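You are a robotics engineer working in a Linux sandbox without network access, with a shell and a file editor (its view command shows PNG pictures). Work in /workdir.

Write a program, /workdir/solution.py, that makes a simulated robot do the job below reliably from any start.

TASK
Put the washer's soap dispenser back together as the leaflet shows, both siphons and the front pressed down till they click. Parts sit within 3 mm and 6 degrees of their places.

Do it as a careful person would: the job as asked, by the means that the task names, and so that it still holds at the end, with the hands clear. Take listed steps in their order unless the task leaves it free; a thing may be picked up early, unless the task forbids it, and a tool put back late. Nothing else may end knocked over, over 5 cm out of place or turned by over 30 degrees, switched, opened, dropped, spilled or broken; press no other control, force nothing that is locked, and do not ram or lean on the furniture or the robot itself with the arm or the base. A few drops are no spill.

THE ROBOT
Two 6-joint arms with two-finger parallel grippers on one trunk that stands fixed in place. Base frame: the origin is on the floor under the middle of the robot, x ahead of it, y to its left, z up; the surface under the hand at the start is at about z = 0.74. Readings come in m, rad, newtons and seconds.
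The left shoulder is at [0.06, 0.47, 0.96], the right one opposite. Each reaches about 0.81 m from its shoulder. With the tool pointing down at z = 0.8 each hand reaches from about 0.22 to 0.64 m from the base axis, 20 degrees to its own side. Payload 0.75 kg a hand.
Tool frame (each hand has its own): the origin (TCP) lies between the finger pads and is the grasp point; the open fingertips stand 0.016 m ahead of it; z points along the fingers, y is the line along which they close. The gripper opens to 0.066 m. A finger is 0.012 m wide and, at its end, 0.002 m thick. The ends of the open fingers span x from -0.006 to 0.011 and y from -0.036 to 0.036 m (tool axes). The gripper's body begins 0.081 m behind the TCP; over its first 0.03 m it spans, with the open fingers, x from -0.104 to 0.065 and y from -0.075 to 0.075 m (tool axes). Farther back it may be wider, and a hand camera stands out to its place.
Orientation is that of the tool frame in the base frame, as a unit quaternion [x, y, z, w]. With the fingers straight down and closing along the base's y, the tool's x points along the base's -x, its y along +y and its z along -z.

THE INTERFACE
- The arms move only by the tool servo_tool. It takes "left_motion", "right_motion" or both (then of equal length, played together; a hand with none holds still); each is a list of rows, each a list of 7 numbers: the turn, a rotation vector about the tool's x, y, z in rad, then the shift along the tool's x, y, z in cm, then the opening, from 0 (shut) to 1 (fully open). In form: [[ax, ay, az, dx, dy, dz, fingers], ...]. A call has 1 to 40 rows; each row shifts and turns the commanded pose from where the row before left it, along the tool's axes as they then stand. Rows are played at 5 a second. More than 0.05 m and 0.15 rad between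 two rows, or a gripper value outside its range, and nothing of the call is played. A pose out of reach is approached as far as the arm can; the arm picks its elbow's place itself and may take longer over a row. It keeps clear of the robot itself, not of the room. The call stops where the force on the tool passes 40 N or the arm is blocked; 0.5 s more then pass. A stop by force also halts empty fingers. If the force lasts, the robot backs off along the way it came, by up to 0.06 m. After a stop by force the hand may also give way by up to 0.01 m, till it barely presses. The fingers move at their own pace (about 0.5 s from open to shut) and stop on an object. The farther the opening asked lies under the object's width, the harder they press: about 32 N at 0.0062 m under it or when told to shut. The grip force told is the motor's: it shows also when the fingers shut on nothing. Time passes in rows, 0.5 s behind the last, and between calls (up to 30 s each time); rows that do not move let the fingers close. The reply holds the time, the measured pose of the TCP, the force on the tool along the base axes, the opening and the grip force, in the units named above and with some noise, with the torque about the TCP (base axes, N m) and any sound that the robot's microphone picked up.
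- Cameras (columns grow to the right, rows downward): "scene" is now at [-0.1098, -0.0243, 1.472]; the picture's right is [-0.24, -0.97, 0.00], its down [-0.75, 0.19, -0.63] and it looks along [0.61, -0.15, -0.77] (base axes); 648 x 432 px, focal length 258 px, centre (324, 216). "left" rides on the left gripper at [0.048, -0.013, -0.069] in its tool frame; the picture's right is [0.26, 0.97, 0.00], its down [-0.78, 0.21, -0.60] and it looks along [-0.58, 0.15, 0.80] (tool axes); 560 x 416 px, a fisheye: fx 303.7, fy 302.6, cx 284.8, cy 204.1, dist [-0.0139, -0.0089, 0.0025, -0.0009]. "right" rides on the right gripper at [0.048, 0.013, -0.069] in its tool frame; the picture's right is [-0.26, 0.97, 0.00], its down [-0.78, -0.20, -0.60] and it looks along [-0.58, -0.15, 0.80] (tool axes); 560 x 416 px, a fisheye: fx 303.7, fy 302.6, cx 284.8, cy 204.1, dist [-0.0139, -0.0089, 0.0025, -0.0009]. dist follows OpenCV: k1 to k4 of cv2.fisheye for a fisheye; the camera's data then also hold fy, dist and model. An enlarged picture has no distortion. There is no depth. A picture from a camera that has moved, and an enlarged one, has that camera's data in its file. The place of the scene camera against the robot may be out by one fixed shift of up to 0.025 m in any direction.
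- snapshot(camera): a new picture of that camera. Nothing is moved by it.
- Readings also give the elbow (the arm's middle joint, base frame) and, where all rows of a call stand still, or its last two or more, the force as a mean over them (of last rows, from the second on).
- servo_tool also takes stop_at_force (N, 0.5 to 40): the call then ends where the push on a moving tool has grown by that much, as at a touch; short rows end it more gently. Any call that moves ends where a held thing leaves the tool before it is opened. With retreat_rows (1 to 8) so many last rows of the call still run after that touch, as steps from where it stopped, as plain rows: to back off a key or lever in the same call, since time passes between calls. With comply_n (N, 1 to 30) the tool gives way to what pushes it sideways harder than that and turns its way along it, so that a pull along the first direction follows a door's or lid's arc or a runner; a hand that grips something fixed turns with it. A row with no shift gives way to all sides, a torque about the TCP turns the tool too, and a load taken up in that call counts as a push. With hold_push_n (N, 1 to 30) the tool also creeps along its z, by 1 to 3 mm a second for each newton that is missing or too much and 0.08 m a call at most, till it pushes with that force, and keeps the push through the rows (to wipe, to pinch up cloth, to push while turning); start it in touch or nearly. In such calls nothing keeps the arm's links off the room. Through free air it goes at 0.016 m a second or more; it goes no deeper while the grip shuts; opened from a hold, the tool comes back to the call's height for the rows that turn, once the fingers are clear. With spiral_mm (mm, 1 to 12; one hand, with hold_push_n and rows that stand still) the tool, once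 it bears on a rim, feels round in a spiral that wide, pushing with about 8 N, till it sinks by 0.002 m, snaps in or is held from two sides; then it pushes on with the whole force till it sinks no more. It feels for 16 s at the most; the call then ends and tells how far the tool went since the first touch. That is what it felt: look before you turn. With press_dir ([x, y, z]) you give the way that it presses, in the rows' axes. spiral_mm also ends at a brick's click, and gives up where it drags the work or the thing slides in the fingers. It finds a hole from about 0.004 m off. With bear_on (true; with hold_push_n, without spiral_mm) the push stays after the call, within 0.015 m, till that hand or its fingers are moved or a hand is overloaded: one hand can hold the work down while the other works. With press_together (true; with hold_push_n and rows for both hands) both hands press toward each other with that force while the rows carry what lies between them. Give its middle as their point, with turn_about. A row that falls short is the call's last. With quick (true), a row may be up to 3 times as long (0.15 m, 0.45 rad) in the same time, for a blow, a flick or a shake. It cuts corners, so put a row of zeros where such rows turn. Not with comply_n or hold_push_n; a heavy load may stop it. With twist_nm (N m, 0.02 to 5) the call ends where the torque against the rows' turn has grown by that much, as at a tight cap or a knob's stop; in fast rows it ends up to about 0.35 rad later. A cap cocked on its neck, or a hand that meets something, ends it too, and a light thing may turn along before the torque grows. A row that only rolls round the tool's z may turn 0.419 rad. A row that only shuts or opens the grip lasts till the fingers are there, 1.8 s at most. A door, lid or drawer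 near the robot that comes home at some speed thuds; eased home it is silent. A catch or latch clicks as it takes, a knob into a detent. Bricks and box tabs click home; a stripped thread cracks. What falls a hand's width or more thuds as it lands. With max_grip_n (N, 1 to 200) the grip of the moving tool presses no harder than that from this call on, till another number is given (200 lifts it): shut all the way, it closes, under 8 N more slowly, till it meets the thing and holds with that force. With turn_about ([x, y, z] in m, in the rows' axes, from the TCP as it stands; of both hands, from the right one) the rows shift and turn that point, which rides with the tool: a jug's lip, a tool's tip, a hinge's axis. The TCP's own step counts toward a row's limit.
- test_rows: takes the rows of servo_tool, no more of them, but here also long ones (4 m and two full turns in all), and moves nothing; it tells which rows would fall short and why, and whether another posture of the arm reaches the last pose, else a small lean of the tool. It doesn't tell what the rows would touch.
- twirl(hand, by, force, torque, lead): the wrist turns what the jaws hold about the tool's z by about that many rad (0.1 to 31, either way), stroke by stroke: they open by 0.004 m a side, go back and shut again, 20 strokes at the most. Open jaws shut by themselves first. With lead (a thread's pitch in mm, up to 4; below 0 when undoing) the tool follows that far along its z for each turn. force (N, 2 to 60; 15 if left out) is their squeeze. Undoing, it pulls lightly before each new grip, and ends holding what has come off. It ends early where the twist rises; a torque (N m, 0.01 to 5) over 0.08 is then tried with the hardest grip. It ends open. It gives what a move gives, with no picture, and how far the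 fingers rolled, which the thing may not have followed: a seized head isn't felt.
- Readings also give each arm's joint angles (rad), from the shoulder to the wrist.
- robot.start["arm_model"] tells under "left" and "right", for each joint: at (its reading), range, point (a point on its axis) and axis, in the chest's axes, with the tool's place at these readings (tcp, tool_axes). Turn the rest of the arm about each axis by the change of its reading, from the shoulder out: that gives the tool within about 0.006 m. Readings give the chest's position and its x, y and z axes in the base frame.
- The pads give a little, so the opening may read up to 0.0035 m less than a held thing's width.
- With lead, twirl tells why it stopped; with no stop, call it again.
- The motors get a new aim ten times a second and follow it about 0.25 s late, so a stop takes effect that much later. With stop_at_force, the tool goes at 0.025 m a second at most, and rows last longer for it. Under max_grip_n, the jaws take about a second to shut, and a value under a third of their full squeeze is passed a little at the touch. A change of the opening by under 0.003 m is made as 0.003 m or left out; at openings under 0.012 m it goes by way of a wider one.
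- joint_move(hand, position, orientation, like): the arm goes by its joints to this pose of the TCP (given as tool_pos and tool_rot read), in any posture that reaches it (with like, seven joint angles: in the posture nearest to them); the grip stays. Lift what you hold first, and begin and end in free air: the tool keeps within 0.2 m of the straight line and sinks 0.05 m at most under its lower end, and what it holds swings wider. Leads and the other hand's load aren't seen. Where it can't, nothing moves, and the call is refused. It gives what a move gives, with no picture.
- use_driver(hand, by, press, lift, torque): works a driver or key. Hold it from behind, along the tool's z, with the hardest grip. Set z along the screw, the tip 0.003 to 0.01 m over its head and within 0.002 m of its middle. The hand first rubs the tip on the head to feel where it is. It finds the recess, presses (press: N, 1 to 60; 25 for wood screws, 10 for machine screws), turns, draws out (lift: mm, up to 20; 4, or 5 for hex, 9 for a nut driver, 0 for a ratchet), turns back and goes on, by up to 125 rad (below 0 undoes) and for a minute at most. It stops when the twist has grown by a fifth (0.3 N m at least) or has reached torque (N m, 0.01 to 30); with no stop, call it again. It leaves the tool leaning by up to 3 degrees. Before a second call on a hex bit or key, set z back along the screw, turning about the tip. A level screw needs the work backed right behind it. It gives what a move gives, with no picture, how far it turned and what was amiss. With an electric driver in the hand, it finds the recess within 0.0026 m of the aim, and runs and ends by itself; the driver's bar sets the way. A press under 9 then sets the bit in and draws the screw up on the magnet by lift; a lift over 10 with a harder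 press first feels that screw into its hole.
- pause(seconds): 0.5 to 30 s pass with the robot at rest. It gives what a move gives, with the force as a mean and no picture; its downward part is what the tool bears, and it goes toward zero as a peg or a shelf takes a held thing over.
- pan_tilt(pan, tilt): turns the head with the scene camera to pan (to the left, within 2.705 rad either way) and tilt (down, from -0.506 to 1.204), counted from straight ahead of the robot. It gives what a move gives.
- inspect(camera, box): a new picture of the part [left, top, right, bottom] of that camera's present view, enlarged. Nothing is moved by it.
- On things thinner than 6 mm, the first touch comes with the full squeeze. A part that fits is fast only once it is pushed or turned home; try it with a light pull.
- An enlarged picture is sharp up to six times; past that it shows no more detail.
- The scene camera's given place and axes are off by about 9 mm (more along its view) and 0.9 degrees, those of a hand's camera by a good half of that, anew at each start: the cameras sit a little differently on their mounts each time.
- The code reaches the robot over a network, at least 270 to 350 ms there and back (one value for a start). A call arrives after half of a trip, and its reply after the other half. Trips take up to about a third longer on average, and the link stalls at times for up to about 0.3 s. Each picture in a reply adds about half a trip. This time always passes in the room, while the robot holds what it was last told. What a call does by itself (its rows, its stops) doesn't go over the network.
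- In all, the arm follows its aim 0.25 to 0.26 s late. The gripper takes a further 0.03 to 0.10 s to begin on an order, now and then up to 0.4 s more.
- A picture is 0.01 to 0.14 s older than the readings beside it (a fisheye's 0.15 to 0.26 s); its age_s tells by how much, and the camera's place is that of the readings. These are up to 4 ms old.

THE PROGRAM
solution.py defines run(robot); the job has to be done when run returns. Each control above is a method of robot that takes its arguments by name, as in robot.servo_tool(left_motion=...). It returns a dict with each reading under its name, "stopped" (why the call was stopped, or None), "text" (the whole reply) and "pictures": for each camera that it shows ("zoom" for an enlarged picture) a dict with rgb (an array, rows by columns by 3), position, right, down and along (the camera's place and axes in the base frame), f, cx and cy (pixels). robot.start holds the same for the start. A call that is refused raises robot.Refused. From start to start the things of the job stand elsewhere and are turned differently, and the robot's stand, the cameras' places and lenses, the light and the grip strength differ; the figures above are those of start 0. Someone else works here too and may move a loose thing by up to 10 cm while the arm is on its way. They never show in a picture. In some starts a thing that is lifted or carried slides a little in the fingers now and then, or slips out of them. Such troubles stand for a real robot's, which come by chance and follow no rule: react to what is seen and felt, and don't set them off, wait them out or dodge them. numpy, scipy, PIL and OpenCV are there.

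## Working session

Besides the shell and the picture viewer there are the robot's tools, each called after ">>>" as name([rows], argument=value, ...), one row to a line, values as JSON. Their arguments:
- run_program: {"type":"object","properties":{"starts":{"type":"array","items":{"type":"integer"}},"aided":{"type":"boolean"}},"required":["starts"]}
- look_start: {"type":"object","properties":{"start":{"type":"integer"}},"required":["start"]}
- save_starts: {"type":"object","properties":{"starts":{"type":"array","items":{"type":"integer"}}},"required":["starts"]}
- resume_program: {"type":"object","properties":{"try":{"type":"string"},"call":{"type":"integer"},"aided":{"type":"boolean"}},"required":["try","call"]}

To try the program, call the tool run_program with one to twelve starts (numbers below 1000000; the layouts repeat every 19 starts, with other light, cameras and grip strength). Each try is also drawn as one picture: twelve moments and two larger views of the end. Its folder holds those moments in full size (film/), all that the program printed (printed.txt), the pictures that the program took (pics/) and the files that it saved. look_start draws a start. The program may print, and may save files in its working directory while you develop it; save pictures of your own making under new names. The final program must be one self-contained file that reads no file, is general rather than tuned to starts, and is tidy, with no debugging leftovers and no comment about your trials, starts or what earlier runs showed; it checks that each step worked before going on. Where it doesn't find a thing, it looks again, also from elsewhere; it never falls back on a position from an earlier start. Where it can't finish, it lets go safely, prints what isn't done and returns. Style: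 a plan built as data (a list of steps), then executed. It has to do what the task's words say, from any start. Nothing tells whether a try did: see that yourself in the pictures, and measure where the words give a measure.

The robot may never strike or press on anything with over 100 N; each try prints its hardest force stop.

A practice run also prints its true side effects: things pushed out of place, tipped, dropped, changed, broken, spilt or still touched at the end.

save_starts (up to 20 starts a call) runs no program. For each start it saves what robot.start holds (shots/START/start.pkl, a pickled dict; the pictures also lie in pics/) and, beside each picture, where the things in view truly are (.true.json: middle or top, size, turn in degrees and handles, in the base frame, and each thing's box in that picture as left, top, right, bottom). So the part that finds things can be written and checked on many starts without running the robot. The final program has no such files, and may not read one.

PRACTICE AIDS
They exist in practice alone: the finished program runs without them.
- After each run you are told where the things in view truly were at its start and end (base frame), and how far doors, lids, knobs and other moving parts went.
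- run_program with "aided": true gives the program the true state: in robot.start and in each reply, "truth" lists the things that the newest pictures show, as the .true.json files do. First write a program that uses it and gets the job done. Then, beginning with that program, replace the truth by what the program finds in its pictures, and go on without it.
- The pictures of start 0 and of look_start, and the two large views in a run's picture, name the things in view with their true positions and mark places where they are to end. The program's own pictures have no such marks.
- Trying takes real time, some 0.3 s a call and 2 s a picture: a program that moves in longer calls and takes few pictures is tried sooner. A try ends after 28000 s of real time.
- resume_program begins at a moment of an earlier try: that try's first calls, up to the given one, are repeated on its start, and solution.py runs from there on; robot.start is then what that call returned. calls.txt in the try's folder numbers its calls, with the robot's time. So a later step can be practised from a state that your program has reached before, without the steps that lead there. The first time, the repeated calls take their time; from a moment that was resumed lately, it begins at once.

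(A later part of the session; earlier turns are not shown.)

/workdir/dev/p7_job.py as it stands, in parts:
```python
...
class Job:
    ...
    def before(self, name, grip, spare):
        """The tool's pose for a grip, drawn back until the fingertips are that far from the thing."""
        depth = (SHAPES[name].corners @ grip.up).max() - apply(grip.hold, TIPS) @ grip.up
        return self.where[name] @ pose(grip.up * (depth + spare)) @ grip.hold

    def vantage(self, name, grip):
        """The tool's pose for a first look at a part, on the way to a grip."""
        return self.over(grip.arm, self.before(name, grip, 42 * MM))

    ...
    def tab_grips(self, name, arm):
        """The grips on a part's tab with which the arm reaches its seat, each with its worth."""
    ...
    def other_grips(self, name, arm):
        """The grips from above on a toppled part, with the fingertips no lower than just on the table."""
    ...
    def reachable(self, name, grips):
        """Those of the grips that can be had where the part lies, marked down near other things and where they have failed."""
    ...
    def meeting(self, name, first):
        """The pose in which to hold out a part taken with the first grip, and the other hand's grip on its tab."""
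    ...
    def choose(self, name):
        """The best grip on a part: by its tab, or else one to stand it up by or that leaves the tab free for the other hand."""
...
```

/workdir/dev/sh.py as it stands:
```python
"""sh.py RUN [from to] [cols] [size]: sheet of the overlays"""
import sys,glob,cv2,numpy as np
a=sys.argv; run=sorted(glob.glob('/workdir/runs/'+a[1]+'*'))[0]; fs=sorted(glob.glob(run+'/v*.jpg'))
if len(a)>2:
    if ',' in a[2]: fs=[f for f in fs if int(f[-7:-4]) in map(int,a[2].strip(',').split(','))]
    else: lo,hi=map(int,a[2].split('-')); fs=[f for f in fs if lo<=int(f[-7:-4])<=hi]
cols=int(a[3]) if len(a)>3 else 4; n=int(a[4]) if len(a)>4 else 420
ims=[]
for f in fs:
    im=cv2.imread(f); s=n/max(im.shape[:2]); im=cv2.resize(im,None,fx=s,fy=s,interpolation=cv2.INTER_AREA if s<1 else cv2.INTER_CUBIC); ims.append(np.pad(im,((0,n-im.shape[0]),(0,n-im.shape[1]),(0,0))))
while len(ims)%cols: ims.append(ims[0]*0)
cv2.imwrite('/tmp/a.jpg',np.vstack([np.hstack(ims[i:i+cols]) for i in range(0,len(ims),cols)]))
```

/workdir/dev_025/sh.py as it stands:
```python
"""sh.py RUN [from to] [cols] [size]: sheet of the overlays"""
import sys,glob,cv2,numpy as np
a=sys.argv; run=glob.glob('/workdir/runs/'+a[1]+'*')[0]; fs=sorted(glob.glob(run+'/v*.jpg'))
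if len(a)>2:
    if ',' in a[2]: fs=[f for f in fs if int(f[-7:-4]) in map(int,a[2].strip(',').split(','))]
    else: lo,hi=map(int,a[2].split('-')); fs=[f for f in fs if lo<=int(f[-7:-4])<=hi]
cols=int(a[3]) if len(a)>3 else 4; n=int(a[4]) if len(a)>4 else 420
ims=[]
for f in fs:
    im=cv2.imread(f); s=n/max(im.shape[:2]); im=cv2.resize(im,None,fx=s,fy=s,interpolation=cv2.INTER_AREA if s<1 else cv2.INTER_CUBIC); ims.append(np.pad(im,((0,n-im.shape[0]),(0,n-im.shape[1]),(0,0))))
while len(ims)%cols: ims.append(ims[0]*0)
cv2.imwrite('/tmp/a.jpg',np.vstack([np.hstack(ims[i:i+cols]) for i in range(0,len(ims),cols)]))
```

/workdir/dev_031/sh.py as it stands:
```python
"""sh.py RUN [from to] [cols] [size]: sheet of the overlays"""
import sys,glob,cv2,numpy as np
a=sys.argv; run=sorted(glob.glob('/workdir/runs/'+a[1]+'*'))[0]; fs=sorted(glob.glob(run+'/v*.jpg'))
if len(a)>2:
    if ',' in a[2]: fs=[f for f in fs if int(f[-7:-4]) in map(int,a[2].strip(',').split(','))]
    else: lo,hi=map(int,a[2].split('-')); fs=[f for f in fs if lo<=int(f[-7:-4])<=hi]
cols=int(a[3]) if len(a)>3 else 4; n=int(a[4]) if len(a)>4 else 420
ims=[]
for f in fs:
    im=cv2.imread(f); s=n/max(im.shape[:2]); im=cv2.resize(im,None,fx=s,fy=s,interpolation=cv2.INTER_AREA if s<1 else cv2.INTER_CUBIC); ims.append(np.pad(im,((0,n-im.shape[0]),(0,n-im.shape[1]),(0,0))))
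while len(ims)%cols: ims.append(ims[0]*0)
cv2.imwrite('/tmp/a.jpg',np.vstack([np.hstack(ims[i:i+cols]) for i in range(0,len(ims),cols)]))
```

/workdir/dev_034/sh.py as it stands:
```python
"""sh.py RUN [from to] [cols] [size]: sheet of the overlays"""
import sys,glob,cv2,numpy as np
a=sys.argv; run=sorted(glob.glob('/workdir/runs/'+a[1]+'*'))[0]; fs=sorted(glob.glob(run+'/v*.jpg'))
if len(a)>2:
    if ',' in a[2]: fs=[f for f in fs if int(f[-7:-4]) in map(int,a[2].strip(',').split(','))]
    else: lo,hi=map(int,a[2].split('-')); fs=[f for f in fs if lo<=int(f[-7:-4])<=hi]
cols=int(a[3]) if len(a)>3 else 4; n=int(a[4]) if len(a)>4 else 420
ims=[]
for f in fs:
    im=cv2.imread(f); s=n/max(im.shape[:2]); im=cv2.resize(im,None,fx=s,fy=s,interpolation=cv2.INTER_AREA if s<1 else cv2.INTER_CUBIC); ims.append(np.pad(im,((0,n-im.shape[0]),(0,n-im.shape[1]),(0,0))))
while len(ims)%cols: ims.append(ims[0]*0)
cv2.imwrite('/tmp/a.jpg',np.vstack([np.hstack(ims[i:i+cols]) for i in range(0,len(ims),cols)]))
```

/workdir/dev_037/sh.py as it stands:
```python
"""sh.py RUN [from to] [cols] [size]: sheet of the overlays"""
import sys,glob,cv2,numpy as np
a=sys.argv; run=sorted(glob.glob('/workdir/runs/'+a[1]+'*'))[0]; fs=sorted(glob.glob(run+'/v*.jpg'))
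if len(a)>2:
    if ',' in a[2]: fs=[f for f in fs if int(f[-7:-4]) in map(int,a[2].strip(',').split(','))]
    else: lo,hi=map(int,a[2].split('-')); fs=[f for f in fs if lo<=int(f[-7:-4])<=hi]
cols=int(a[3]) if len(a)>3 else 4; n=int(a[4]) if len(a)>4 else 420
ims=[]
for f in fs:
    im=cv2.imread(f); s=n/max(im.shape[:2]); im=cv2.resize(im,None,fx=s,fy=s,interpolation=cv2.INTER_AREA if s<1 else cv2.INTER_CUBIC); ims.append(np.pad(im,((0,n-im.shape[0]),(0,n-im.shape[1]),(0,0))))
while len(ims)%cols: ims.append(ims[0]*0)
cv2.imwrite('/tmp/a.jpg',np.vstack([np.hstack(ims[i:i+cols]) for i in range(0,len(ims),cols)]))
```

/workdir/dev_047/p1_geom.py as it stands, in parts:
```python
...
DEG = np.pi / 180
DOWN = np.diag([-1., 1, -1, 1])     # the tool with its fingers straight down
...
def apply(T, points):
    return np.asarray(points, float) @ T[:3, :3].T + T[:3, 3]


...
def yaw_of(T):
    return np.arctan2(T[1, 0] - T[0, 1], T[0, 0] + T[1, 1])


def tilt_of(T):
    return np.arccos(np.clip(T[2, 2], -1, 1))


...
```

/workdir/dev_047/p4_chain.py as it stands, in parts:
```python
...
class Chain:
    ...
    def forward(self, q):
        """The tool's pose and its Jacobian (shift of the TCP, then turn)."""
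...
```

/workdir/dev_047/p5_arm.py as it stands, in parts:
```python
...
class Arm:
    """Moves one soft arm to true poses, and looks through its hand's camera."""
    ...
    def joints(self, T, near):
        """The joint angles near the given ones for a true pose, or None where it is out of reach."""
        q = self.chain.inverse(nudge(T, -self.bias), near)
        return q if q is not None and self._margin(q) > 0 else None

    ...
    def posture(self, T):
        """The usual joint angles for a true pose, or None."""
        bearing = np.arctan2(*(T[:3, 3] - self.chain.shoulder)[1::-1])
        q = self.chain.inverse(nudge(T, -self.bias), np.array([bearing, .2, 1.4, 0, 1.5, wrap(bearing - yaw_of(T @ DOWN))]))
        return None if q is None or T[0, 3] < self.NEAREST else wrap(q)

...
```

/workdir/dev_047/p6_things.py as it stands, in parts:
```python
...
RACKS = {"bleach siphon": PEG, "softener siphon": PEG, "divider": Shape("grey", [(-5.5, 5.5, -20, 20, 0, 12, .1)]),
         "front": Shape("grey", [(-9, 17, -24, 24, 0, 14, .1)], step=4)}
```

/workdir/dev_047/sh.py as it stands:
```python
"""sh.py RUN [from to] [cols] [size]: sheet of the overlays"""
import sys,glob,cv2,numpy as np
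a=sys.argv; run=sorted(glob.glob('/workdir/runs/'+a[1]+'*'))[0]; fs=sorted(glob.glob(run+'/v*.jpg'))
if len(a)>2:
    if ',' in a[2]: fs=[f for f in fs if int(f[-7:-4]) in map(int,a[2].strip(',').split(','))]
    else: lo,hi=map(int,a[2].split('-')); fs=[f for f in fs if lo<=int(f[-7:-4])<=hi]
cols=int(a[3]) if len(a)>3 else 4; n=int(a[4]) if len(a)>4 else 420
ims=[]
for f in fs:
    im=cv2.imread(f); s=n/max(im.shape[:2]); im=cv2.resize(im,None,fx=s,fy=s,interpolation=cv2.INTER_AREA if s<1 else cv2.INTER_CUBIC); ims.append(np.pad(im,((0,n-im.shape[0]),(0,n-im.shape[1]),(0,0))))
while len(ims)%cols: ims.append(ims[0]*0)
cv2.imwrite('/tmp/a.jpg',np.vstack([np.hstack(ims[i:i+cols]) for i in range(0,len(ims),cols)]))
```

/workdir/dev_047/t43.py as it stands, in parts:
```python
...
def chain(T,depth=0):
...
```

>>> run_program(starts=[1,4,9,12,16], aided=true)

```text
start 1: the program ran to its end; ended at 1349 s after 486 calls; force stops 0; side effects: none; picture: runs/050_start1/film.png
truly, at the start (base frame, m): soap dispenser middle [0.395, 0.146, 0.765], turned 0.0 degrees; soap divider middle [0.356, -0.314, 0.778], turned -93.0 degrees; prewash insert middle [0.42, -0.095, 0.778], turned 134.0 degrees; bleach siphon middle [0.331, -0.256, 0.774], turned 141.0 degrees; softener siphon middle [0.404, -0.243, 0.774], turned -93.0 degrees; dispenser front middle [0.353, -0.388, 0.786], turned -93.0 degrees; draining board middle [0.359, -0.256, 0.752], turned -93.0 degrees; network plug middle [0.516, -0.488, 0.746], turned 90.0 degrees
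truly, at the end (base frame, m): soap dispenser middle [0.351, 0.093, 0.765], turned -91.0 degrees; soap divider middle [0.324, 0.113, 0.776], turned 89.0 degrees; prewash insert middle [0.383, 0.169, 0.776], turned -91.0 degrees; bleach siphon middle [0.382, 0.087, 0.775], turned -91.0 degrees; softener siphon middle [0.381, 0.014, 0.775], turned 89.0 degrees; dispenser front middle [0.349, -0.038, 0.78], turned -90.0 degrees; bottom letter boxes door middle [0.497, -0.656, 1.07], turned to 0.0 degrees (shut 0.0, open 105.0); network plug middle [0.516, -0.488, 0.746], turned 90.0 degrees; draining board middle [0.359, -0.256, 0.752], turned -93.0 degrees; teal t-shirt middle [0.579, 0.483, 0.781], its own corners (two of the hem, then the upper outer ends) [[0.644, 0.483, 0.746], [0.583, 0.481, 0.746], [0.545, 0.577, 0.746], [0.63, 0.402, 0.746]], the middle of its top edge [0.504, 0.512, 0.751], 18% lying open; network plug middle [0.516, -0.532, 0.746], turned 90.0 degrees; third letter boxes door middle [0.497, -0.656, 1.21], turned to 0.0 degrees (shut 0.0, open 105.0); power plug middle [0.518, -0.588, 0.745], turned 90.0 degrees; blue network lead middle [0.648, -0.51, 0.743]; power plug middle [0.518, -0.632, 0.745], turned 90.0 degrees; washing tub middle [0.665, 0.49, 0.777], turned 0.0 degrees
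truly, parts that move: bottom letter boxes door turns from 0 (shut) to 105 (open) degrees: 0 at the start, 0 to 0 on the way, 0 at the end; third letter boxes door turns from 0 (shut) to 105 (open) degrees: 0 at the start, 0 to 0 on the way, 0 at the end; second letter boxes door turns from 0 (shut) to 105 (open) degrees: 0 at the start, 0 to 0 on the way, 0 at the end
Trouble: dropped
Trouble: dropped
Trouble: the right hand has fallen short
Trouble: dropped
Trouble: dropped
The dispenser is put together.

start 4: the program ran to its end; ended at 980 s after 353 calls; force stops 0; side effects: none; picture: runs/050_start4/film.png
truly, at the start (base frame, m): soap dispenser middle [0.412, 0.12, 0.765], turned -8.0 degrees; soap divider middle [0.412, -0.342, 0.778], turned -87.0 degrees; prewash insert middle [0.351, -0.148, 0.778], turned -33.0 degrees; bleach siphon middle [0.365, -0.271, 0.774], turned -87.0 degrees; softener siphon middle [0.437, -0.256, 0.774], turned -106.0 degrees; dispenser front middle [0.416, -0.416, 0.786], turned -87.0 degrees; draining board middle [0.41, -0.284, 0.752], turned -87.0 degrees
truly, at the end (base frame, m): soap dispenser middle [0.405, 0.059, 0.765], turned -90.0 degrees; soap divider middle [0.378, 0.079, 0.776], turned 91.0 degrees; prewash insert middle [0.435, 0.136, 0.776], turned 91.0 degrees; bleach siphon middle [0.436, 0.054, 0.775], turned -90.0 degrees; softener siphon middle [0.436, -0.019, 0.775], turned 91.0 degrees; dispenser front middle [0.405, -0.072, 0.78], turned -90.0 degrees; bottom letter boxes door middle [0.497, -0.656, 1.07], turned to 0.0 degrees (shut 0.0, open 105.0); draining board middle [0.413, -0.284, 0.752], turned -87.0 degrees; network plug middle [0.516, -0.488, 0.746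], turned 90.0 degrees; network plug middle [0.516, -0.532, 0.746], turned 90.0 degrees; teal t-shirt middle [0.58, 0.483, 0.781], its own corners (two of the hem, then the upper outer ends) [[0.644, 0.483, 0.746], [0.583, 0.48, 0.746], [0.545, 0.577, 0.746], [0.63, 0.402, 0.746]], the middle of its top edge [0.505, 0.512, 0.751], 18% lying open; third letter boxes door middle [0.497, -0.656, 1.21], turned to 0.0 degrees (shut 0.0, open 105.0); power plug middle [0.518, -0.588, 0.745], turned 90.0 degrees; blue network lead middle [0.648, -0.51, 0.743]; power plug middle [0.518, -0.632, 0.745], turned 90.0 degrees; washing tub middle [0.665, 0.49, 0.777], turned 0.0 degrees
truly, parts that move: bottom letter boxes door turns from 0 (shut) to 105 (open) degrees: 0 at the start, 0 to 0 on the way, 0 at the end; third letter boxes door turns from 0 (shut) to 105 (open) degrees: 0 at the start, 0 to 0 on the way, 0 at the end
Trouble: dropped
Trouble: dropped
Trouble: dropped
Trouble: dropped
The dispenser is put together.

start 9: the program ran to its end; ended at 1784 s after 434 calls; force stops 0; side effects: none; picture: runs/050_start9/film.png
truly, at the start (base frame, m): soap dispenser middle [0.419, 0.119, 0.765], turned -95.0 degrees; soap divider middle [0.372, -0.326, 0.778], turned -89.0 degrees; prewash insert middle [0.4, -0.127, 0.778], turned 159.0 degrees; bleach siphon middle [0.327, -0.254, 0.774], turned -89.0 degrees; softener siphon middle [0.399, -0.243, 0.774], turned 117.0 degrees; dispenser front middle [0.374, -0.401, 0.786], turned -89.0 degrees; draining board middle [0.371, -0.268, 0.752], turned -89.0 degrees; network plug middle [0.516, -0.488, 0.746], turned 90.0 degrees; dispenser leaflet middle [0.726, 0.002, 0.873], turned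 -94.0 degrees
truly, at the end (base frame, m): soap dispenser middle [0.374, 0.033, 0.765], turned 180.0 degrees; soap divider middle [0.374, -0.326, 0.778], turned -89.0 degrees; prewash insert middle [0.449, 0.002, 0.776], turned 180.0 degrees; bleach siphon middle [0.369, 0.002, 0.775], turned 0.0 degrees; softener siphon middle [0.379, -0.065, 0.763], turned -8.0 degrees; dispenser front middle [0.375, -0.401, 0.786], turned -89.0 degrees; bottom letter boxes door middle [0.497, -0.656, 1.07], turned to 0.0 degrees (shut 0.0, open 105.0); draining board middle [0.374, -0.268, 0.752], turned -89.0 degrees; network plug middle [0.516, -0.488, 0.746], turned 90.0 degrees; network plug middle [0.516, -0.532, 0.746], turned 90.0 degrees; teal t-shirt middle [0.579, 0.483, 0.781], its own corners (two of the hem, then the upper outer ends) [[0.644, 0.483, 0.746], [0.583, 0.481, 0.746], [0.545, 0.577, 0.746], [0.63, 0.402, 0.746]], the middle of its top edge [0.504, 0.512, 0.751], 18% lying open; third letter boxes door middle [0.497, -0.656, 1.21], turned to 0.0 degrees (shut 0.0, open 105.0); power plug middle [0.518, -0.588, 0.745], turned 90.0 degrees; blue network lead middle [0.648, -0.51, 0.743]; power plug middle [0.518, -0.632, 0.745], turned 90.0 degrees; washing tub middle [0.665, 0.49, 0.777], turned 0.0 degrees
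truly, parts that move: bottom letter boxes door turns from 0 (shut) to 105 (open) degrees: 0 at the start, 0 to 0 on the way, 0 at the end; third letter boxes door turns from 0 (shut) to 105 (open) degrees: 0 at the start, 0 to 0 on the way, 0 at the end; second letter boxes door turns from 0 (shut) to 105 (open) degrees: 0 at the start, 0 to 0 on the way, 0 at the end
Trouble: dropped
Trouble: dropped
Trouble: dropped
Trouble: the right hand has fallen short
Trouble: the right hand has fallen short
Trouble: the right hand has fallen short
Trouble: the right hand has fallen short
Trouble: the right hand has fallen short
Not done: put_in softener siphon; put_in divider; bring_tray end on; put_in front; clear_away

start 12: the program ran to its end; ended at 834 s after 261 calls; force stops 0; side effects: none; picture: runs/050_start12/film.png
truly, at the start (base frame, m): soap dispenser middle [0.395, 0.151, 0.765], turned -103.0 degrees; soap divider middle [0.345, -0.298, 0.778], turned -90.0 degrees; prewash insert middle [0.342, -0.036, 0.775], turned 10.0 degrees; bleach siphon middle [0.301, -0.225, 0.774], turned -90.0 degrees; softener siphon middle [0.389, -0.225, 0.774], turned -90.0 degrees; dispenser front middle [0.345, -0.372, 0.786], turned -90.0 degrees; draining board middle [0.345, -0.24, 0.752], turned -90.0 degrees; dispenser leaflet middle [0.663, 0.019, 0.873], turned -98.0 degrees; network plug middle [0.466, -0.438, 0.746], turned 90.0 degrees
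truly, at the end (base frame, m): soap dispenser middle [0.371, 0.028, 0.765], turned -180.0 degrees; soap divider middle [0.345, -0.298, 0.778], turned -90.0 degrees; prewash insert middle [0.448, -0.002, 0.776], turned 1.0 degrees; bleach siphon middle [0.407, -0.128, 0.769], turned 53.0 degrees; softener siphon middle [0.389, -0.225, 0.774], turned -90.0 degrees; dispenser front middle [0.345, -0.372, 0.786], turned -90.0 degrees; bottom letter boxes door middle [0.447, -0.606, 1.07], turned to 0.0 degrees (shut 0.0, open 105.0); network plug middle [0.466, -0.438, 0.746], turned 90.0 degrees; network plug middle [0.466, -0.482, 0.746], turned 90.0 degrees; third letter boxes door middle [0.447, -0.606, 1.21], turned to 0.0 degrees (shut 0.0, open 105.0); draining board middle [0.345, -0.24, 0.752], turned -90.0 degrees; power plug middle [0.468, -0.538, 0.745], turned 90.0 degrees; teal t-shirt middle [0.53, 0.533, 0.781], its own corners (two of the hem, then the upper outer ends) [[0.594, 0.533, 0.746], [0.533, 0.53, 0.746], [0.495, 0.627, 0.746], [0.58, 0.452, 0.746]], the middle of its top edge [0.455, 0.562, 0.751], 18% lying open; blue network lead middle [0.598, -0.46, 0.743]; power plug middle [0.468, -0.582, 0.745], turned 90.0 degrees; black power lead middle [0.598, -0.56, 0.742]
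truly, parts that move: bottom letter boxes door turns from 0 (shut) to 105 (open) degrees: 0 at the start, 0 to 0 on the way, 0 at the end; third letter boxes door turns from 0 (shut) to 105 (open) degrees: 0 at the start, 0 to 0 on the way, 0 at the end; second letter boxes door turns from 0 (shut) to 105 (open) degrees: 0 at the start, 0 to 0 on the way, 0 at the end
Trouble: dropped
Trouble: the tray is not where it was
Trouble: dropped
Trouble: the left hand has not got round the bleach siphon
Trouble: the bleach siphon is not where it was
Trouble: the bleach siphon is not where it was
Trouble: the bleach siphon is not where it was
Trouble: the bleach siphon is not where it was
Not done: put_in bleach siphon; put_in softener siphon; put_in divider; bring_tray end on; put_in front; clear_away

start 16: the program ran to its end; ended at 665 s after 203 calls; force stops 0; side effects: none; picture: runs/050_start16/film.png
truly, at the start (base frame, m): soap dispenser middle [0.387, 0.125, 0.765], turned 109.0 degrees; soap divider middle [0.34, -0.39, 0.778], turned -91.0 degrees; prewash insert middle [0.343, -0.138, 0.776], turned -174.0 degrees; bleach siphon middle [0.291, -0.298, 0.774], turned -109.0 degrees; softener siphon middle [0.385, -0.318, 0.774], turned -91.0 degrees; dispenser front middle [0.338, -0.464, 0.786], turned -91.0 degrees; draining board middle [0.341, -0.332, 0.752], turned -91.0 degrees; dispenser leaflet middle [0.68, 0.023, 0.873], turned -104.0 degrees; network plug middle [0.466, -0.538, 0.746], turned 90.0 degrees
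truly, at the end (base frame, m): soap dispenser middle [0.371, 0.024, 0.765], turned -179.0 degrees; soap divider middle [0.341, -0.389, 0.778], turned -91.0 degrees; prewash insert middle [0.447, -0.006, 0.776], turned 1.0 degrees; bleach siphon middle [0.295, -0.401, 0.765], turned -10.0 degrees; softener siphon middle [0.385, -0.318, 0.774], turned -91.0 degrees; dispenser front middle [0.338, -0.464, 0.786], turned -91.0 degrees; draining board middle [0.341, -0.332, 0.752], turned -91.0 degrees; teal t-shirt middle [0.53, 0.433, 0.781], its own corners (two of the hem, then the upper outer ends) [[0.594, 0.433, 0.746], [0.533, 0.431, 0.746], [0.495, 0.527, 0.746], [0.58, 0.352, 0.746]], the middle of its top edge [0.454, 0.462, 0.751], 18% lying open; network plug middle [0.466, -0.538, 0.746], turned 90.0 degrees; bottom letter boxes door middle [0.447, -0.706, 1.07], turned to 0.0 degrees (shut 0.0, open 105.0); network plug middle [0.466, -0.582, 0.746], turned 90.0 degrees; washing tub middle [0.615, 0.44, 0.777], turned 0.0 degrees; blue network lead middle [0.598, -0.56, 0.743]; power plug middle [0.468, -0.638, 0.745], turned 90.0 degrees; third letter boxes door middle [0.447, -0.706, 1.21], turned to 0.0 degrees (shut 0.0, open 105.0); orange t-shirt middle [0.696, 0.445, 0.783], its own corners (two of the hem, then the upper outer ends) [[0.716, 0.49, 0.746], [0.711, 0.423, 0.747], [0.72, 0.363, 0.746], [0.659, 0.511, 0.746]], the middle of its top edge [0.711, 0.4, 0.793], 16% lying open
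truly, parts that move: bottom letter boxes door turns from 0 (shut) to 105 (open) degrees: 0 at the start, 0 to 0 on the way, 0 at the end; third letter boxes door turns from 0 (shut) to 105 (open) degrees: 0 at the start, 0 to 0 on the way, 0 at the end
Trouble: dropped
Trouble: dropped
Trouble: the right hand has fallen short
Trouble: the right hand has fallen short
Trouble: the right hand has fallen short
Trouble: the right hand has fallen short
Trouble: the right hand has fallen short
Not done: put_in bleach siphon; put_in softener siphon; put_in divider; bring_tray end on; put_in front; clear_away
```

```bash
cd /workdir; for s in 16 9 1; do echo "## $s"; grep -m2 -B7 "fallen short" runs/050_start$s/log.txt | grep -v "scan\|find tray"| sed -E 's/^ *//; s/ +/ /g; s/ siphon//' | cut -d' ' -f1,3- | cut -c1-330; done; echo; echo "## 12"; awk '$1>=150' runs/050_start12/log.txt | grep -E "DROPPED|TRUTH|TROUBLE|choose|SEARCHED|find ble|shift" | grep -v scan | sed -E 's/^ *//; s/ +/ /g; s/ siphon//' | cut -d' ' -f1,3- | cut -c1-130 | head -36
```

```text
## 16
135 find bleach q0.81 m7.9 (320.5 -415.4 748.3) yaw -15.8 tilt 63.1 d [ 3.7 -8.4 -1.9] mm [ 1.7 -1.4 0.5] deg 0.2s
135 choose right tab True thick 6.0 hold [-0.2 0. 56.9] tool (271.2 -403.4 773.9) yaw 164.6 tilt 43.1
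136 grip 24.0 -> 24.2
137 move (221.5 -391.4 857.3) yaw 164.6 tilt 43.1 bend 2.88 miss [13.9 3.6 9.1] mm [ 1.4 -0.1 -5.2] deg
138 find bleach q0.80 m7.6 (320.9 -414.8 748.8) yaw -15.7 tilt 63.1 d [0.3 0.6 0.4] mm [-0.2 -0. -0. ] deg 0.2s
139 grip 24.0 -> 24.2
140 > right hand out of reach, approached as far as the arm can: row 3 (row 3: the arm would meet the robot's body; short by 0.016 m and 0.017 rad)
140 !! TROUBLE the right hand has fallen short
--
152 find bleach q0.79 m8.5 (320.6 -415.5 749.0) yaw -15.7 tilt 63.3 d [ 3.2 -8.2 -1.1] mm [ 1.8 -0.9 0.3] deg 0.2s
152 choose right tab True thick 6.0 hold [-0.2 0. 56.9] tool (271.2 -403.5 774.4) yaw 164.7 tilt 43.3
153 grip 24.0 -> 24.2
154 move (221.4 -391.5 857.2) yaw 164.7 tilt 43.3 bend 2.85 miss [11.9 -5.5 9.1] mm [ 0.7 2.7 -10.1] deg
155 find bleach q0.79 m7.9 (321.1 -414.9 749.3) yaw -15.6 tilt 63.4 d [0.4 0.6 0.3] mm [-0.3 -0. -0. ] deg 0.2s
156 grip 24.0 -> 24.2
157 > right hand out of reach, approached as far as the arm can: row 4 (row 4: the arm would meet the robot's body; short by 0.012 m and 0.035 rad)
157 !! TROUBLE the right hand has fallen short
## 9
198 choose right tab False thick 14.0 hold [9.3 0. 6.5] tool (354.7 -60.5 753.9) yaw -179.1 tilt 34.1
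199 grip 32.0 -> 32.0
200 move (309.1 -52.2 859.3) yaw -179.1 tilt 34.1 bend 1.62 miss [-2.2 4.1 0.7] mm [0.7 0. 0.9] deg
201 find softener q0.50 m4.9 (354.7 -61.4 742.5) yaw 176.1 tilt 51.0 d [-0.9 0.4 -0.2] mm [-0. 0.3 0.1] deg 0.2s
201 find softener q0.50 m4.9 (354.7 -61.4 742.5) yaw 176.1 tilt 51.0 d [-0.9 0.4 -0.2] mm [-0. 0.3 0.1] deg 0.4s
202 grip 32.0 -> 32.0
203 > right hand out of reach, approached as far as the arm can: row 5 (row 5: the arm would meet the robot's body; short by 0.004 m and 0.0 rad)
203 !! TROUBLE the right hand has fallen short
--
255 choose right tab False thick 14.0 hold [9.3 0. 6.5] tool (355.0 -60.0 754.1) yaw -179.2 tilt 34.1
256 grip 32.0 -> 32.0
257 move (309.3 -51.6 859.3) yaw -179.2 tilt 34.1 bend 1.59 miss [7.8 1.9 4.9] mm [ 0.6 -0.2 -0.8] deg
258 find softener q0.55 m5.8 (355.0 -61.0 742.6) yaw 176.0 tilt 51.0 d [-0.9 0.3 -0.3] mm [0. 0.3 0. ] deg 0.2s
258 find softener q0.55 m5.8 (355.0 -61.0 742.6) yaw 176.0 tilt 50.9 d [-0.9 0.3 -0.3] mm [0.1 0.3 0. ] deg 0.4s
259 grip 32.0 -> 32.0
260 > right hand out of reach, approached as far as the arm can: row 10 (row 10: the arm would meet the robot's body; short by 0.004 m and 0.0 rad)
260 !! TROUBLE the right hand has fallen short
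## 1
147 choose right tab False thick 14.0 hold [-0. 8.6 12.6] tool (360.0 -267.2 766.0) yaw -172.9 tilt 34.4
148 grip 32.0 -> 31.8
148 sweep (62, array([ 1.1, -0. , 2.6, -1.5, 0.6, 2.3]), array([ 0.9, -0. , 2.5, -1. , 0.5, -1.5]))
150 move (319.9 -269.1 859.2) yaw -172.9 tilt 34.4 bend 2.46 miss [3. 1.3 2. ] mm [ 0.1 -1. -0.2] deg
151 find bleach q0.73 m7.1 (340.7 -266.6 749.7) yaw 95.2 tilt 61.9 d [-12.3 2. -2.8] mm [0.2 0.2 0.1] deg 0.2s
152 grip 32.0 -> 31.8
153 > right hand out of reach, approached as far as the arm can: row 10 (row 10: the arm would meet the robot's body; short by 0.004 m and 0.0 rad)
153 !! TROUBLE the right hand has fallen short

## 12
150 find bleach q0.81 m5.0 (391.3 -121.5 788.9) yaw -36.9 tilt 138.5 d [ 0.3 -0.4 0.1] mm [ 0.1 -0.1 -0. ] deg 0.1s
158 find bleach q0.54 m4.9 (348.5 -20.5 952.9) yaw 94.9 tilt 63.7 d [-28.5 -2.8 -13.8] mm [0.4 5.1 0.9] deg 0.2s
158 find bleach q0.50 m3.8 (346.4 -18.5 952.9) yaw 89.2 tilt 63.9 d [-30.6 -0.8 -13.8] mm [ 0.3 4.6 -4.4] deg 0.4s
162 find bleach q0.40 m3.0 (348.5 -19.8 954.6) yaw 94.8 tilt 64.1 d [-0. 0.6 1.7] mm [-0.4 -0.5 0.3] deg 0.2s
162 find bleach q0.42 m3.1 (348.5 -20.2 954.9) yaw 95.0 tilt 64.6 d [-0. 0.3 2. ] mm [-0.9 -0.4 0.3] deg 0.7s
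163 shift [ -0.1 -17.3 -8.4] short [-10.5 -7.7 -3.7] F [-4. 11.8 4.2]
164 find bleach q0.43 m3.3 (359.7 -29.1 952.8) yaw 96.1 tilt 64.9 d [11.2 -9.3 -1.7] mm [-0.8 -0.5 1.6] deg 0.1s
164 !! TROUBLE the left hand has not got round the bleach
176 find bleach q0.54 m4.6 (351.9 -19.9 949.7) yaw 96.6 tilt 64.1 d [-27.4 -0.9 -13.9] mm [0.2 5.2 2.9] deg 0.3s
176 find bleach q0.43 m2.8 (350.0 -17.6 949.9) yaw 90.3 tilt 64.0 d [-29.4 1.4 -13.8] mm [ 0.4 3.8 -2.6] deg 0.4s
179 find bleach q0.46 m3.6 (352.5 -19.3 951.0) yaw 98.3 tilt 64.6 d [0.6 0.6 1.3] mm [-0.5 -0.9 2.3] deg 0.2s
179 find bleach q0.46 m3.6 (352.6 -19.3 951.0) yaw 98.4 tilt 64.6 d [0.7 0.5 1.3] mm [-0.5 -1. 2.4] deg 0.7s
181 find bleach q0.46 m3.8 (352.6 -19.9 951.7) yaw 98.3 tilt 65.0 d [ 0.1 -0.6 0.7] mm [-0.4 -0.3 0.2] deg 0.2s
181 find bleach q0.46 m3.8 (352.6 -19.9 951.8) yaw 98.3 tilt 65.0 d [ 0.1 -0.6 0.8] mm [-0.4 -0.3 0.2] deg 0.7s
182 shift [ 1.2 -19.2 -9. ] short [-12.3 -8.9 -3.5] F [-4.8 12.8 4.8]
183 find bleach q0.18 m-0.3 (345.0 -30.2 949.6) yaw 99.1 tilt 65.4 d [ -7.6 -10.3 -2.1] mm [-0.5 0.3 0.6] deg 0.1s
183 !! TROUBLE the bleach is not where it was
195 find bleach q0.54 m4.6 (352.1 -19.7 949.9) yaw 97.0 tilt 64.3 d [-27.7 -1. -13.9] mm [-0.1 5.4 3.2] deg 0.2s
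195 find bleach q0.30 m1.6 (347.0 -42.7 951.8) yaw 94.8 tilt 64.2 d [-32.8 -24. -12.1] mm [-0. 3. 2.5] deg 0.4s
198 find bleach q0.44 m3.5 (352.2 -19.0 951.2) yaw 97.6 tilt 64.4 d [0. 0.7 1.3] mm [-0.1 -0.7 1.1] deg 0.1s
198 find bleach q0.45 m3.5 (352.6 -19.1 951.2) yaw 98.3 tilt 64.4 d [0.4 0.5 1.3] mm [-0. -0.9 1.8] deg 0.7s
203 find bleach q0.45 m3.6 (351.8 -19.2 951.5) yaw 97.5 tilt 64.7 d [-0.3 -0.2 0.3] mm [-0.3 -0.1 -0.1] deg 0.1s
203 find bleach q0.45 m3.6 (351.8 -19.2 951.5) yaw 97.5 tilt 64.8 d [-0.3 -0.2 0.3] mm [-0.4 -0.1 -0.1] deg 0.6s
204 shift [ 0.8 -18.5 -8.7] short [-11.2 -8.5 -4. ] F [-4.5 12. 5.2]
205 find bleach q0.22 m0.3 (356.4 -28.1 948.6) yaw 98.1 tilt 65.1 d [ 4.5 -8.9 -2.9] mm [-0.4 0.1 0.5] deg 0.1s
205 !! TROUBLE the bleach is not where it was
217 find bleach q0.52 m4.4 (351.4 -19.7 950.0) yaw 96.4 tilt 64.1 d [-28.6 -0.4 -13.3] mm [0.3 5.6 2.7] deg 0.2s
217 find bleach q0.40 m2.8 (355.1 -17.1 951.0) yaw 99.4 tilt 64.9 d [-25. 2.2 -12.3] mm [-0.7 2. 7.9] deg 0.4s
220 find bleach q0.45 m3.5 (352.3 -19.1 951.1) yaw 98.3 tilt 64.1 d [0.9 0.6 1.1] mm [ 0.1 -0.8 2.3] deg 0.1s
220 find bleach q0.45 m3.5 (352.4 -19.2 951.2) yaw 98.4 tilt 64.1 d [1. 0.5 1.1] mm [ 0. -0.8 2.5] deg 0.7s
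222 find bleach q0.43 m3.5 (352.3 -19.5 951.6) yaw 98.1 tilt 64.4 d [-0.1 -0.4 0.5] mm [-0.3 -0.1 -0.2] deg 0.2s
222 find bleach q0.44 m3.5 (352.3 -19.5 951.6) yaw 98.1 tilt 64.4 d [-0. -0.4 0.5] mm [-0.4 -0.1 -0.1] deg 0.7s
226 find bleach q0.44 m3.6 (352.1 -19.1 951.4) yaw 98.0 tilt 64.4 d [-0.2 0.4 -0.2] mm [-0. -0. -0.1] deg 0.2s
226 find bleach q0.45 m3.6 (352.2 -19.2 951.5) yaw 98.2 tilt 64.6 d [-0. 0.3 -0.1] mm [-0.2 -0. 0.2] deg 0.7s
227 shift [ 0.8 -18.6 -8.9] short [-12.3 -8.4 -3.4] F [-4.1 11.7 3.3]
228 find bleach q0.19 m-0.2 (342.9 -28.6 950.0) yaw 96.6 tilt 64.8 d [-9.2 -9.6 -1.4] mm [-0.3 0.2 -1.6] deg 0.1s
```

```bash
cd /workdir; for s in 16 9 12; do echo "## $s"; awk '/DROPPED (ble|sof)/{on=1} on' runs/050_start$s/log.txt | grep -E "DROPPED|TRUTH|TROUBLE|choose" | sed -E 's/^ *//; s/ +/ /g; s/ siphon//; s/!! TROUBLE/!!/' | cut -d' ' -f1,3- | tail -22 | cut -c1-118 | awk 'NR<=14'; done; python3 dev/sh.py 050_start12 136-183 5 340
```

```text
## 16
122 DROPPED bleach (287.6 -301.0 846.2) yaw 66.1 tilt 1.3
122 !! dropped
131 TRUTH bleach [ 295. -401. 765.] -10.0 64
131 choose right tab True thick 6.0 hold [-0.2 0. 56.9] tool (268.3 -393.8 776.6) yaw 164.8 tilt 42.1
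135 choose right tab True thick 6.0 hold [-0.2 0. 56.9] tool (271.2 -403.4 773.9) yaw 164.6 tilt 43.1
140 !! the right hand has fallen short
148 TRUTH bleach [ 295. -401. 765.] -10.0 64
148 choose right tab True thick 6.0 hold [-0.2 0. 56.9] tool (268.4 -394.3 775.8) yaw 165.2 tilt 42.9
152 choose right tab True thick 6.0 hold [-0.2 0. 56.9] tool (271.2 -403.5 774.4) yaw 164.7 tilt 43.3
157 !! the right hand has fallen short
166 TRUTH bleach [ 295. -401. 765.] -10.0 64
166 choose right tab True thick 6.0 hold [-0.2 0. 56.9] tool (268.7 -394.3 776.8) yaw 164.8 tilt 42.1
170 choose right tab True thick 6.0 hold [-0.2 0. 56.9] tool (271.1 -403.5 774.2) yaw 164.6 tilt 43.3
175 !! the right hand has fallen short
## 9
146 DROPPED softener (401.0 -244.9 846.1) yaw 113.9 tilt 1.8
146 !! dropped
194 TRUTH softener [379. -65. 763.] -8.0 51
194 choose right tab False thick 14.0 hold [9.5 0. 6.6] tool (355.0 -65.6 752.6) yaw -179.4 tilt 34.7
198 choose right tab False thick 14.0 hold [9.3 0. 6.5] tool (354.7 -60.5 753.9) yaw -179.1 tilt 34.1
203 !! the right hand has fallen short
251 TRUTH softener [379. -65. 763.] -8.0 51
251 choose right tab False thick 14.0 hold [9.3 0. 6.5] tool (355.2 -65.4 750.8) yaw -179.3 tilt 34.2
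255 choose right tab False thick 14.0 hold [9.3 0. 6.5] tool (355.0 -60.0 754.1) yaw -179.2 tilt 34.1
260 !! the right hand has fallen short
308 TRUTH softener [379. -65. 763.] -8.0 51
308 choose right tab False thick 14.0 hold [-9.3 0. 6.5] tool (355.0 -65.7 755.3) yaw -179.8 tilt 34.2
312 choose right tab False thick 14.0 hold [-9.3 0. 6.5] tool (355.0 -60.4 754.2) yaw -179.3 tilt 34.2
317 !! the right hand has fallen short
## 12
127 DROPPED bleach (370.8 -56.2 847.3) yaw -177.6 tilt 1.5
127 !! dropped
136 TRUTH bleach [ 408. -130. 769.] 52.0 138
136 choose right tab False thick 14.0 hold [-8.1 0. 3.8] tool (397.2 -123.9 790.6) yaw -35.7 tilt 6.2
139 choose right tab False thick 14.0 hold [-8.1 0. 3.8] tool (398.1 -126.8 791.0) yaw -35.8 tilt 4.3
164 !! the left hand has not got round the bleach
183 !! the bleach is not where it was
205 !! the bleach is not where it was
228 !! the bleach is not where it was
243 !! the bleach is not where it was
```

View /tmp/a.jpg

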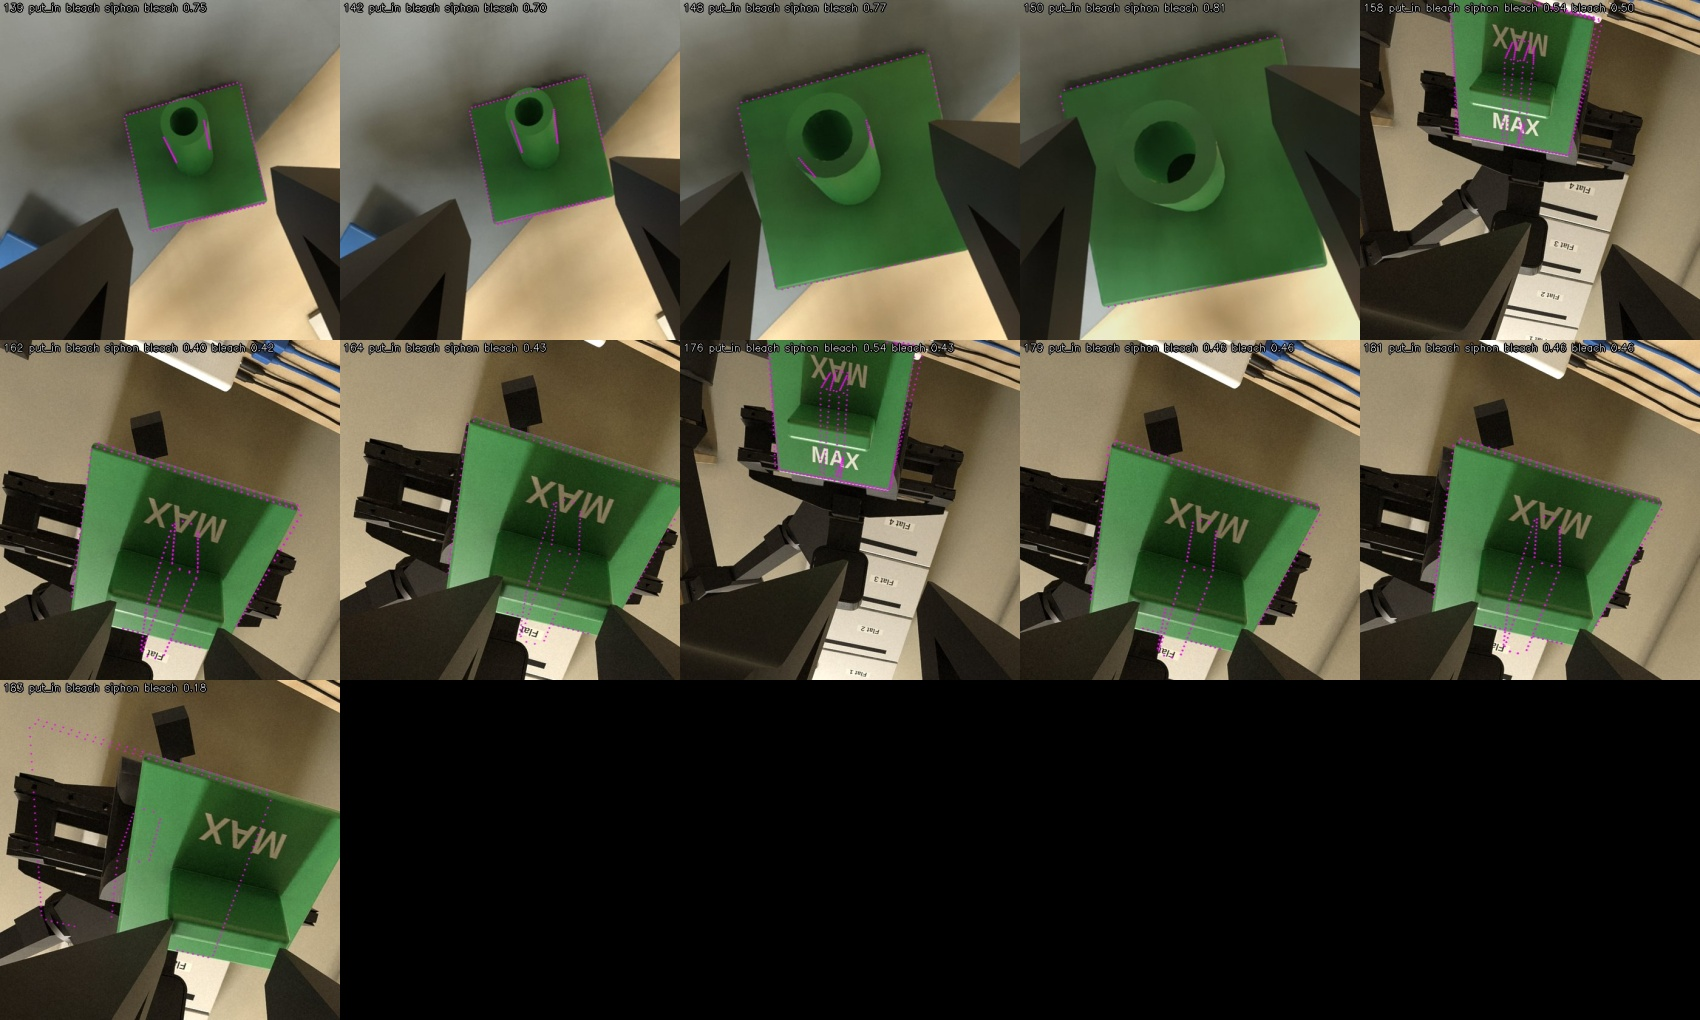

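```bash
cd /workdir/dev; grep -n -A12 "^def gripper" p2_shape.py; cat > t44.py <<'E'
from lib import *
def load(run,n):
    start=pickle.load(open(f'/workdir/runs/{run}/start.pkl','rb')); st=pickle.load(open(f'/workdir/runs/{run}/state{n:03d}.pkl','rb'))[2]
    class R: pass
    r=R(); r.start=start
    job=object.__new__(Job); job.left,job.right=Arm(r,'left'),Arm(r,'right')
    for k,v in st.items():
        if k in('left','right'): vars(getattr(job,k)).update(v)
        elif k=='racks': job.racks=[(RACKS[n],T) for n,T in zip(RACKS,v)]
        elif k not in('head','grip'): setattr(job,k,v)
    return job
BODY=np.array([(x,y,z) for x in(-.104,.065) for y in(-.075,.075) for z in(-.081,-.111)])
def near(T): P=apply(T,BODY); return P[P[:,0].argmin()]*1e3
if __name__=='__main__':
  for run,n,name in (('050_start16',131,'bleach siphon'),('050_start9',194,'softener siphon'),('050_start1',None,'bleach siphon')):
    if n is None: n=max(int(f[-7:-4]) for f in glob.glob(f'/workdir/runs/{run}/state*') if int(f[-7:-4])<=147)
    job=load(run,n); g=job.choose(name); T=job.before(name,g,.005); print(run,'before',T[:3,3]*1e3,'body',near(T),'vantage',near(job.vantage(name,g)),'q',g.arm.posture(T))
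    arms=(job.right,job.left)
    for kind,gs in (('tab',[o for a in arms for o in job.tab_grips(name,a)]),('other',[o for a in arms for o in job.other_grips(name,a)])):
        L=sorted(job.reachable(name,gs),key=lambda o:-o[0]); print(' ',kind,len(gs),len(L))
        for w,g in L[:40:5]: U=job.where[name]@g.hold; print('    %.2f %s yaw %.0f tilt %.0f'%(w,g.arm.side,yaw_of(U@DOWN)/DEG,tilt_of(U@DOWN)/DEG),near(U),'meet' if g.by_tab or job.meeting(name,g) else '-')
  pts=[]
  for r in sorted(glob.glob('/workdir/runs/04[89]*')+glob.glob('/workdir/runs/050*')+glob.glob('/workdir/runs/03[12]*')):
    job=load(r.split('/')[-1],2)
    with open(r+'/joints.pkl','rb') as f:
        while True:
            try: n,side,k,legs,q,*_=pickle.load(f)
            except EOFError: break
            pts.append((*near(getattr(job,side).chain.forward(q)[0]),q[2]))
  pts=np.array(pts); print(pts[np.argsort(pts[:,0])[:400:25]]); print('bend',np.sort(pts[:,3])[-40::4])
E
python3 t44.py
```

```text
141:def gripper(opening):
142-    """The room that a hand needs: its fingers as stairs of boxes, then its camera, body and wrist with some to spare."""
143-    boxes = [(25, 77, -42, 42, -70, -48, .1), (-114, 77, -85, 85, -125, -70, .1), (-55, 55, -55, 55, -230, -125, .1)]
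144-    steps = np.array([16, 13, 9, 3, -6, -20, -42, -70]) * MM
145-    for side, (front, back) in itertools.product((1, -1), zip(steps, steps[1:])):
146-        corners = np.vstack([Fingers(opening).ring(side, z) for z in (front, back)]) / MM
147-        boxes.append((*np.c_[corners.min(0), corners.max(0)].ravel(), .1))
148-    return Shape("black", boxes, step=5)
050_start16 before [ 250.91 -389.11  786.16] body [  84.98 -421.85  798.74] vantage [  53.41 -413.3   870.1 ] q [ 1.08  0.26  2.89 -1.81  0.74  0.02]
  tab 40 4
    0.57 right yaw 165 tilt 42 [ 102.35 -426.55  789.21] meet
  other 14 7
    -0.97 right yaw -15 tilt 22 [ 260.06 -469.32  864.59] meet
    -1.87 right yaw -15 tilt 34 [ 288.74 -477.09  863.42] meet
050_start9 before [330.2  -58.05 790.04] body [ 179.57 -119.73  837.67] vantage [ 159.42 -113.61  906.88] q [ 1.23  0.72  1.56 -0.79  0.98 -1.41]
  tab 40 0
  other 2 2
    -1.49 right yaw -179 tilt 35 [ 204.37 -127.26  800.25] meet
050_start1 before [ 315.36 -257.24  788.  ] body [ 181.42 -201.79  822.  ] vantage [ 155.83 -205.74  895.88] q [ 1.    0.32  2.57 -2.03  0.59  2.81]
  tab 40 0
  other 18 2
    -0.13 right yaw 9 tilt 44 [ 200.01 -198.93  802.8 ] meet
[[  60.73 -398.67  880.62    2.83]
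 [ 142.44  -59.02  899.12    1.67]
 [ 146.51  -54.21  930.57    1.12]
 [ 150.     92.25  933.79    1.14]
 [ 152.76   80.66  944.49    1.29]
 [ 154.54  -78.46  921.69    1.22]
 [ 156.55   43.34 1029.74    1.31]
 [ 160.36  -90.88  915.1     1.27]
 [ 171.81  -70.12  893.62    1.46]
 [ 173.87  -70.44  879.76    1.47]
 [ 175.05  -70.79  886.65    1.46]
 [ 176.21  -69.52  886.55    1.45]
 [ 179.81  -72.94  963.15    1.39]
 [ 190.21 -344.03  928.06    2.16]
 [ 191.26  -23.1   920.47    1.07]
 [ 192.43  -23.3   923.34    1.06]]
bend [2.29 2.4  2.43 2.45 2.45 2.47 2.48 2.6  2.81 2.85]
```

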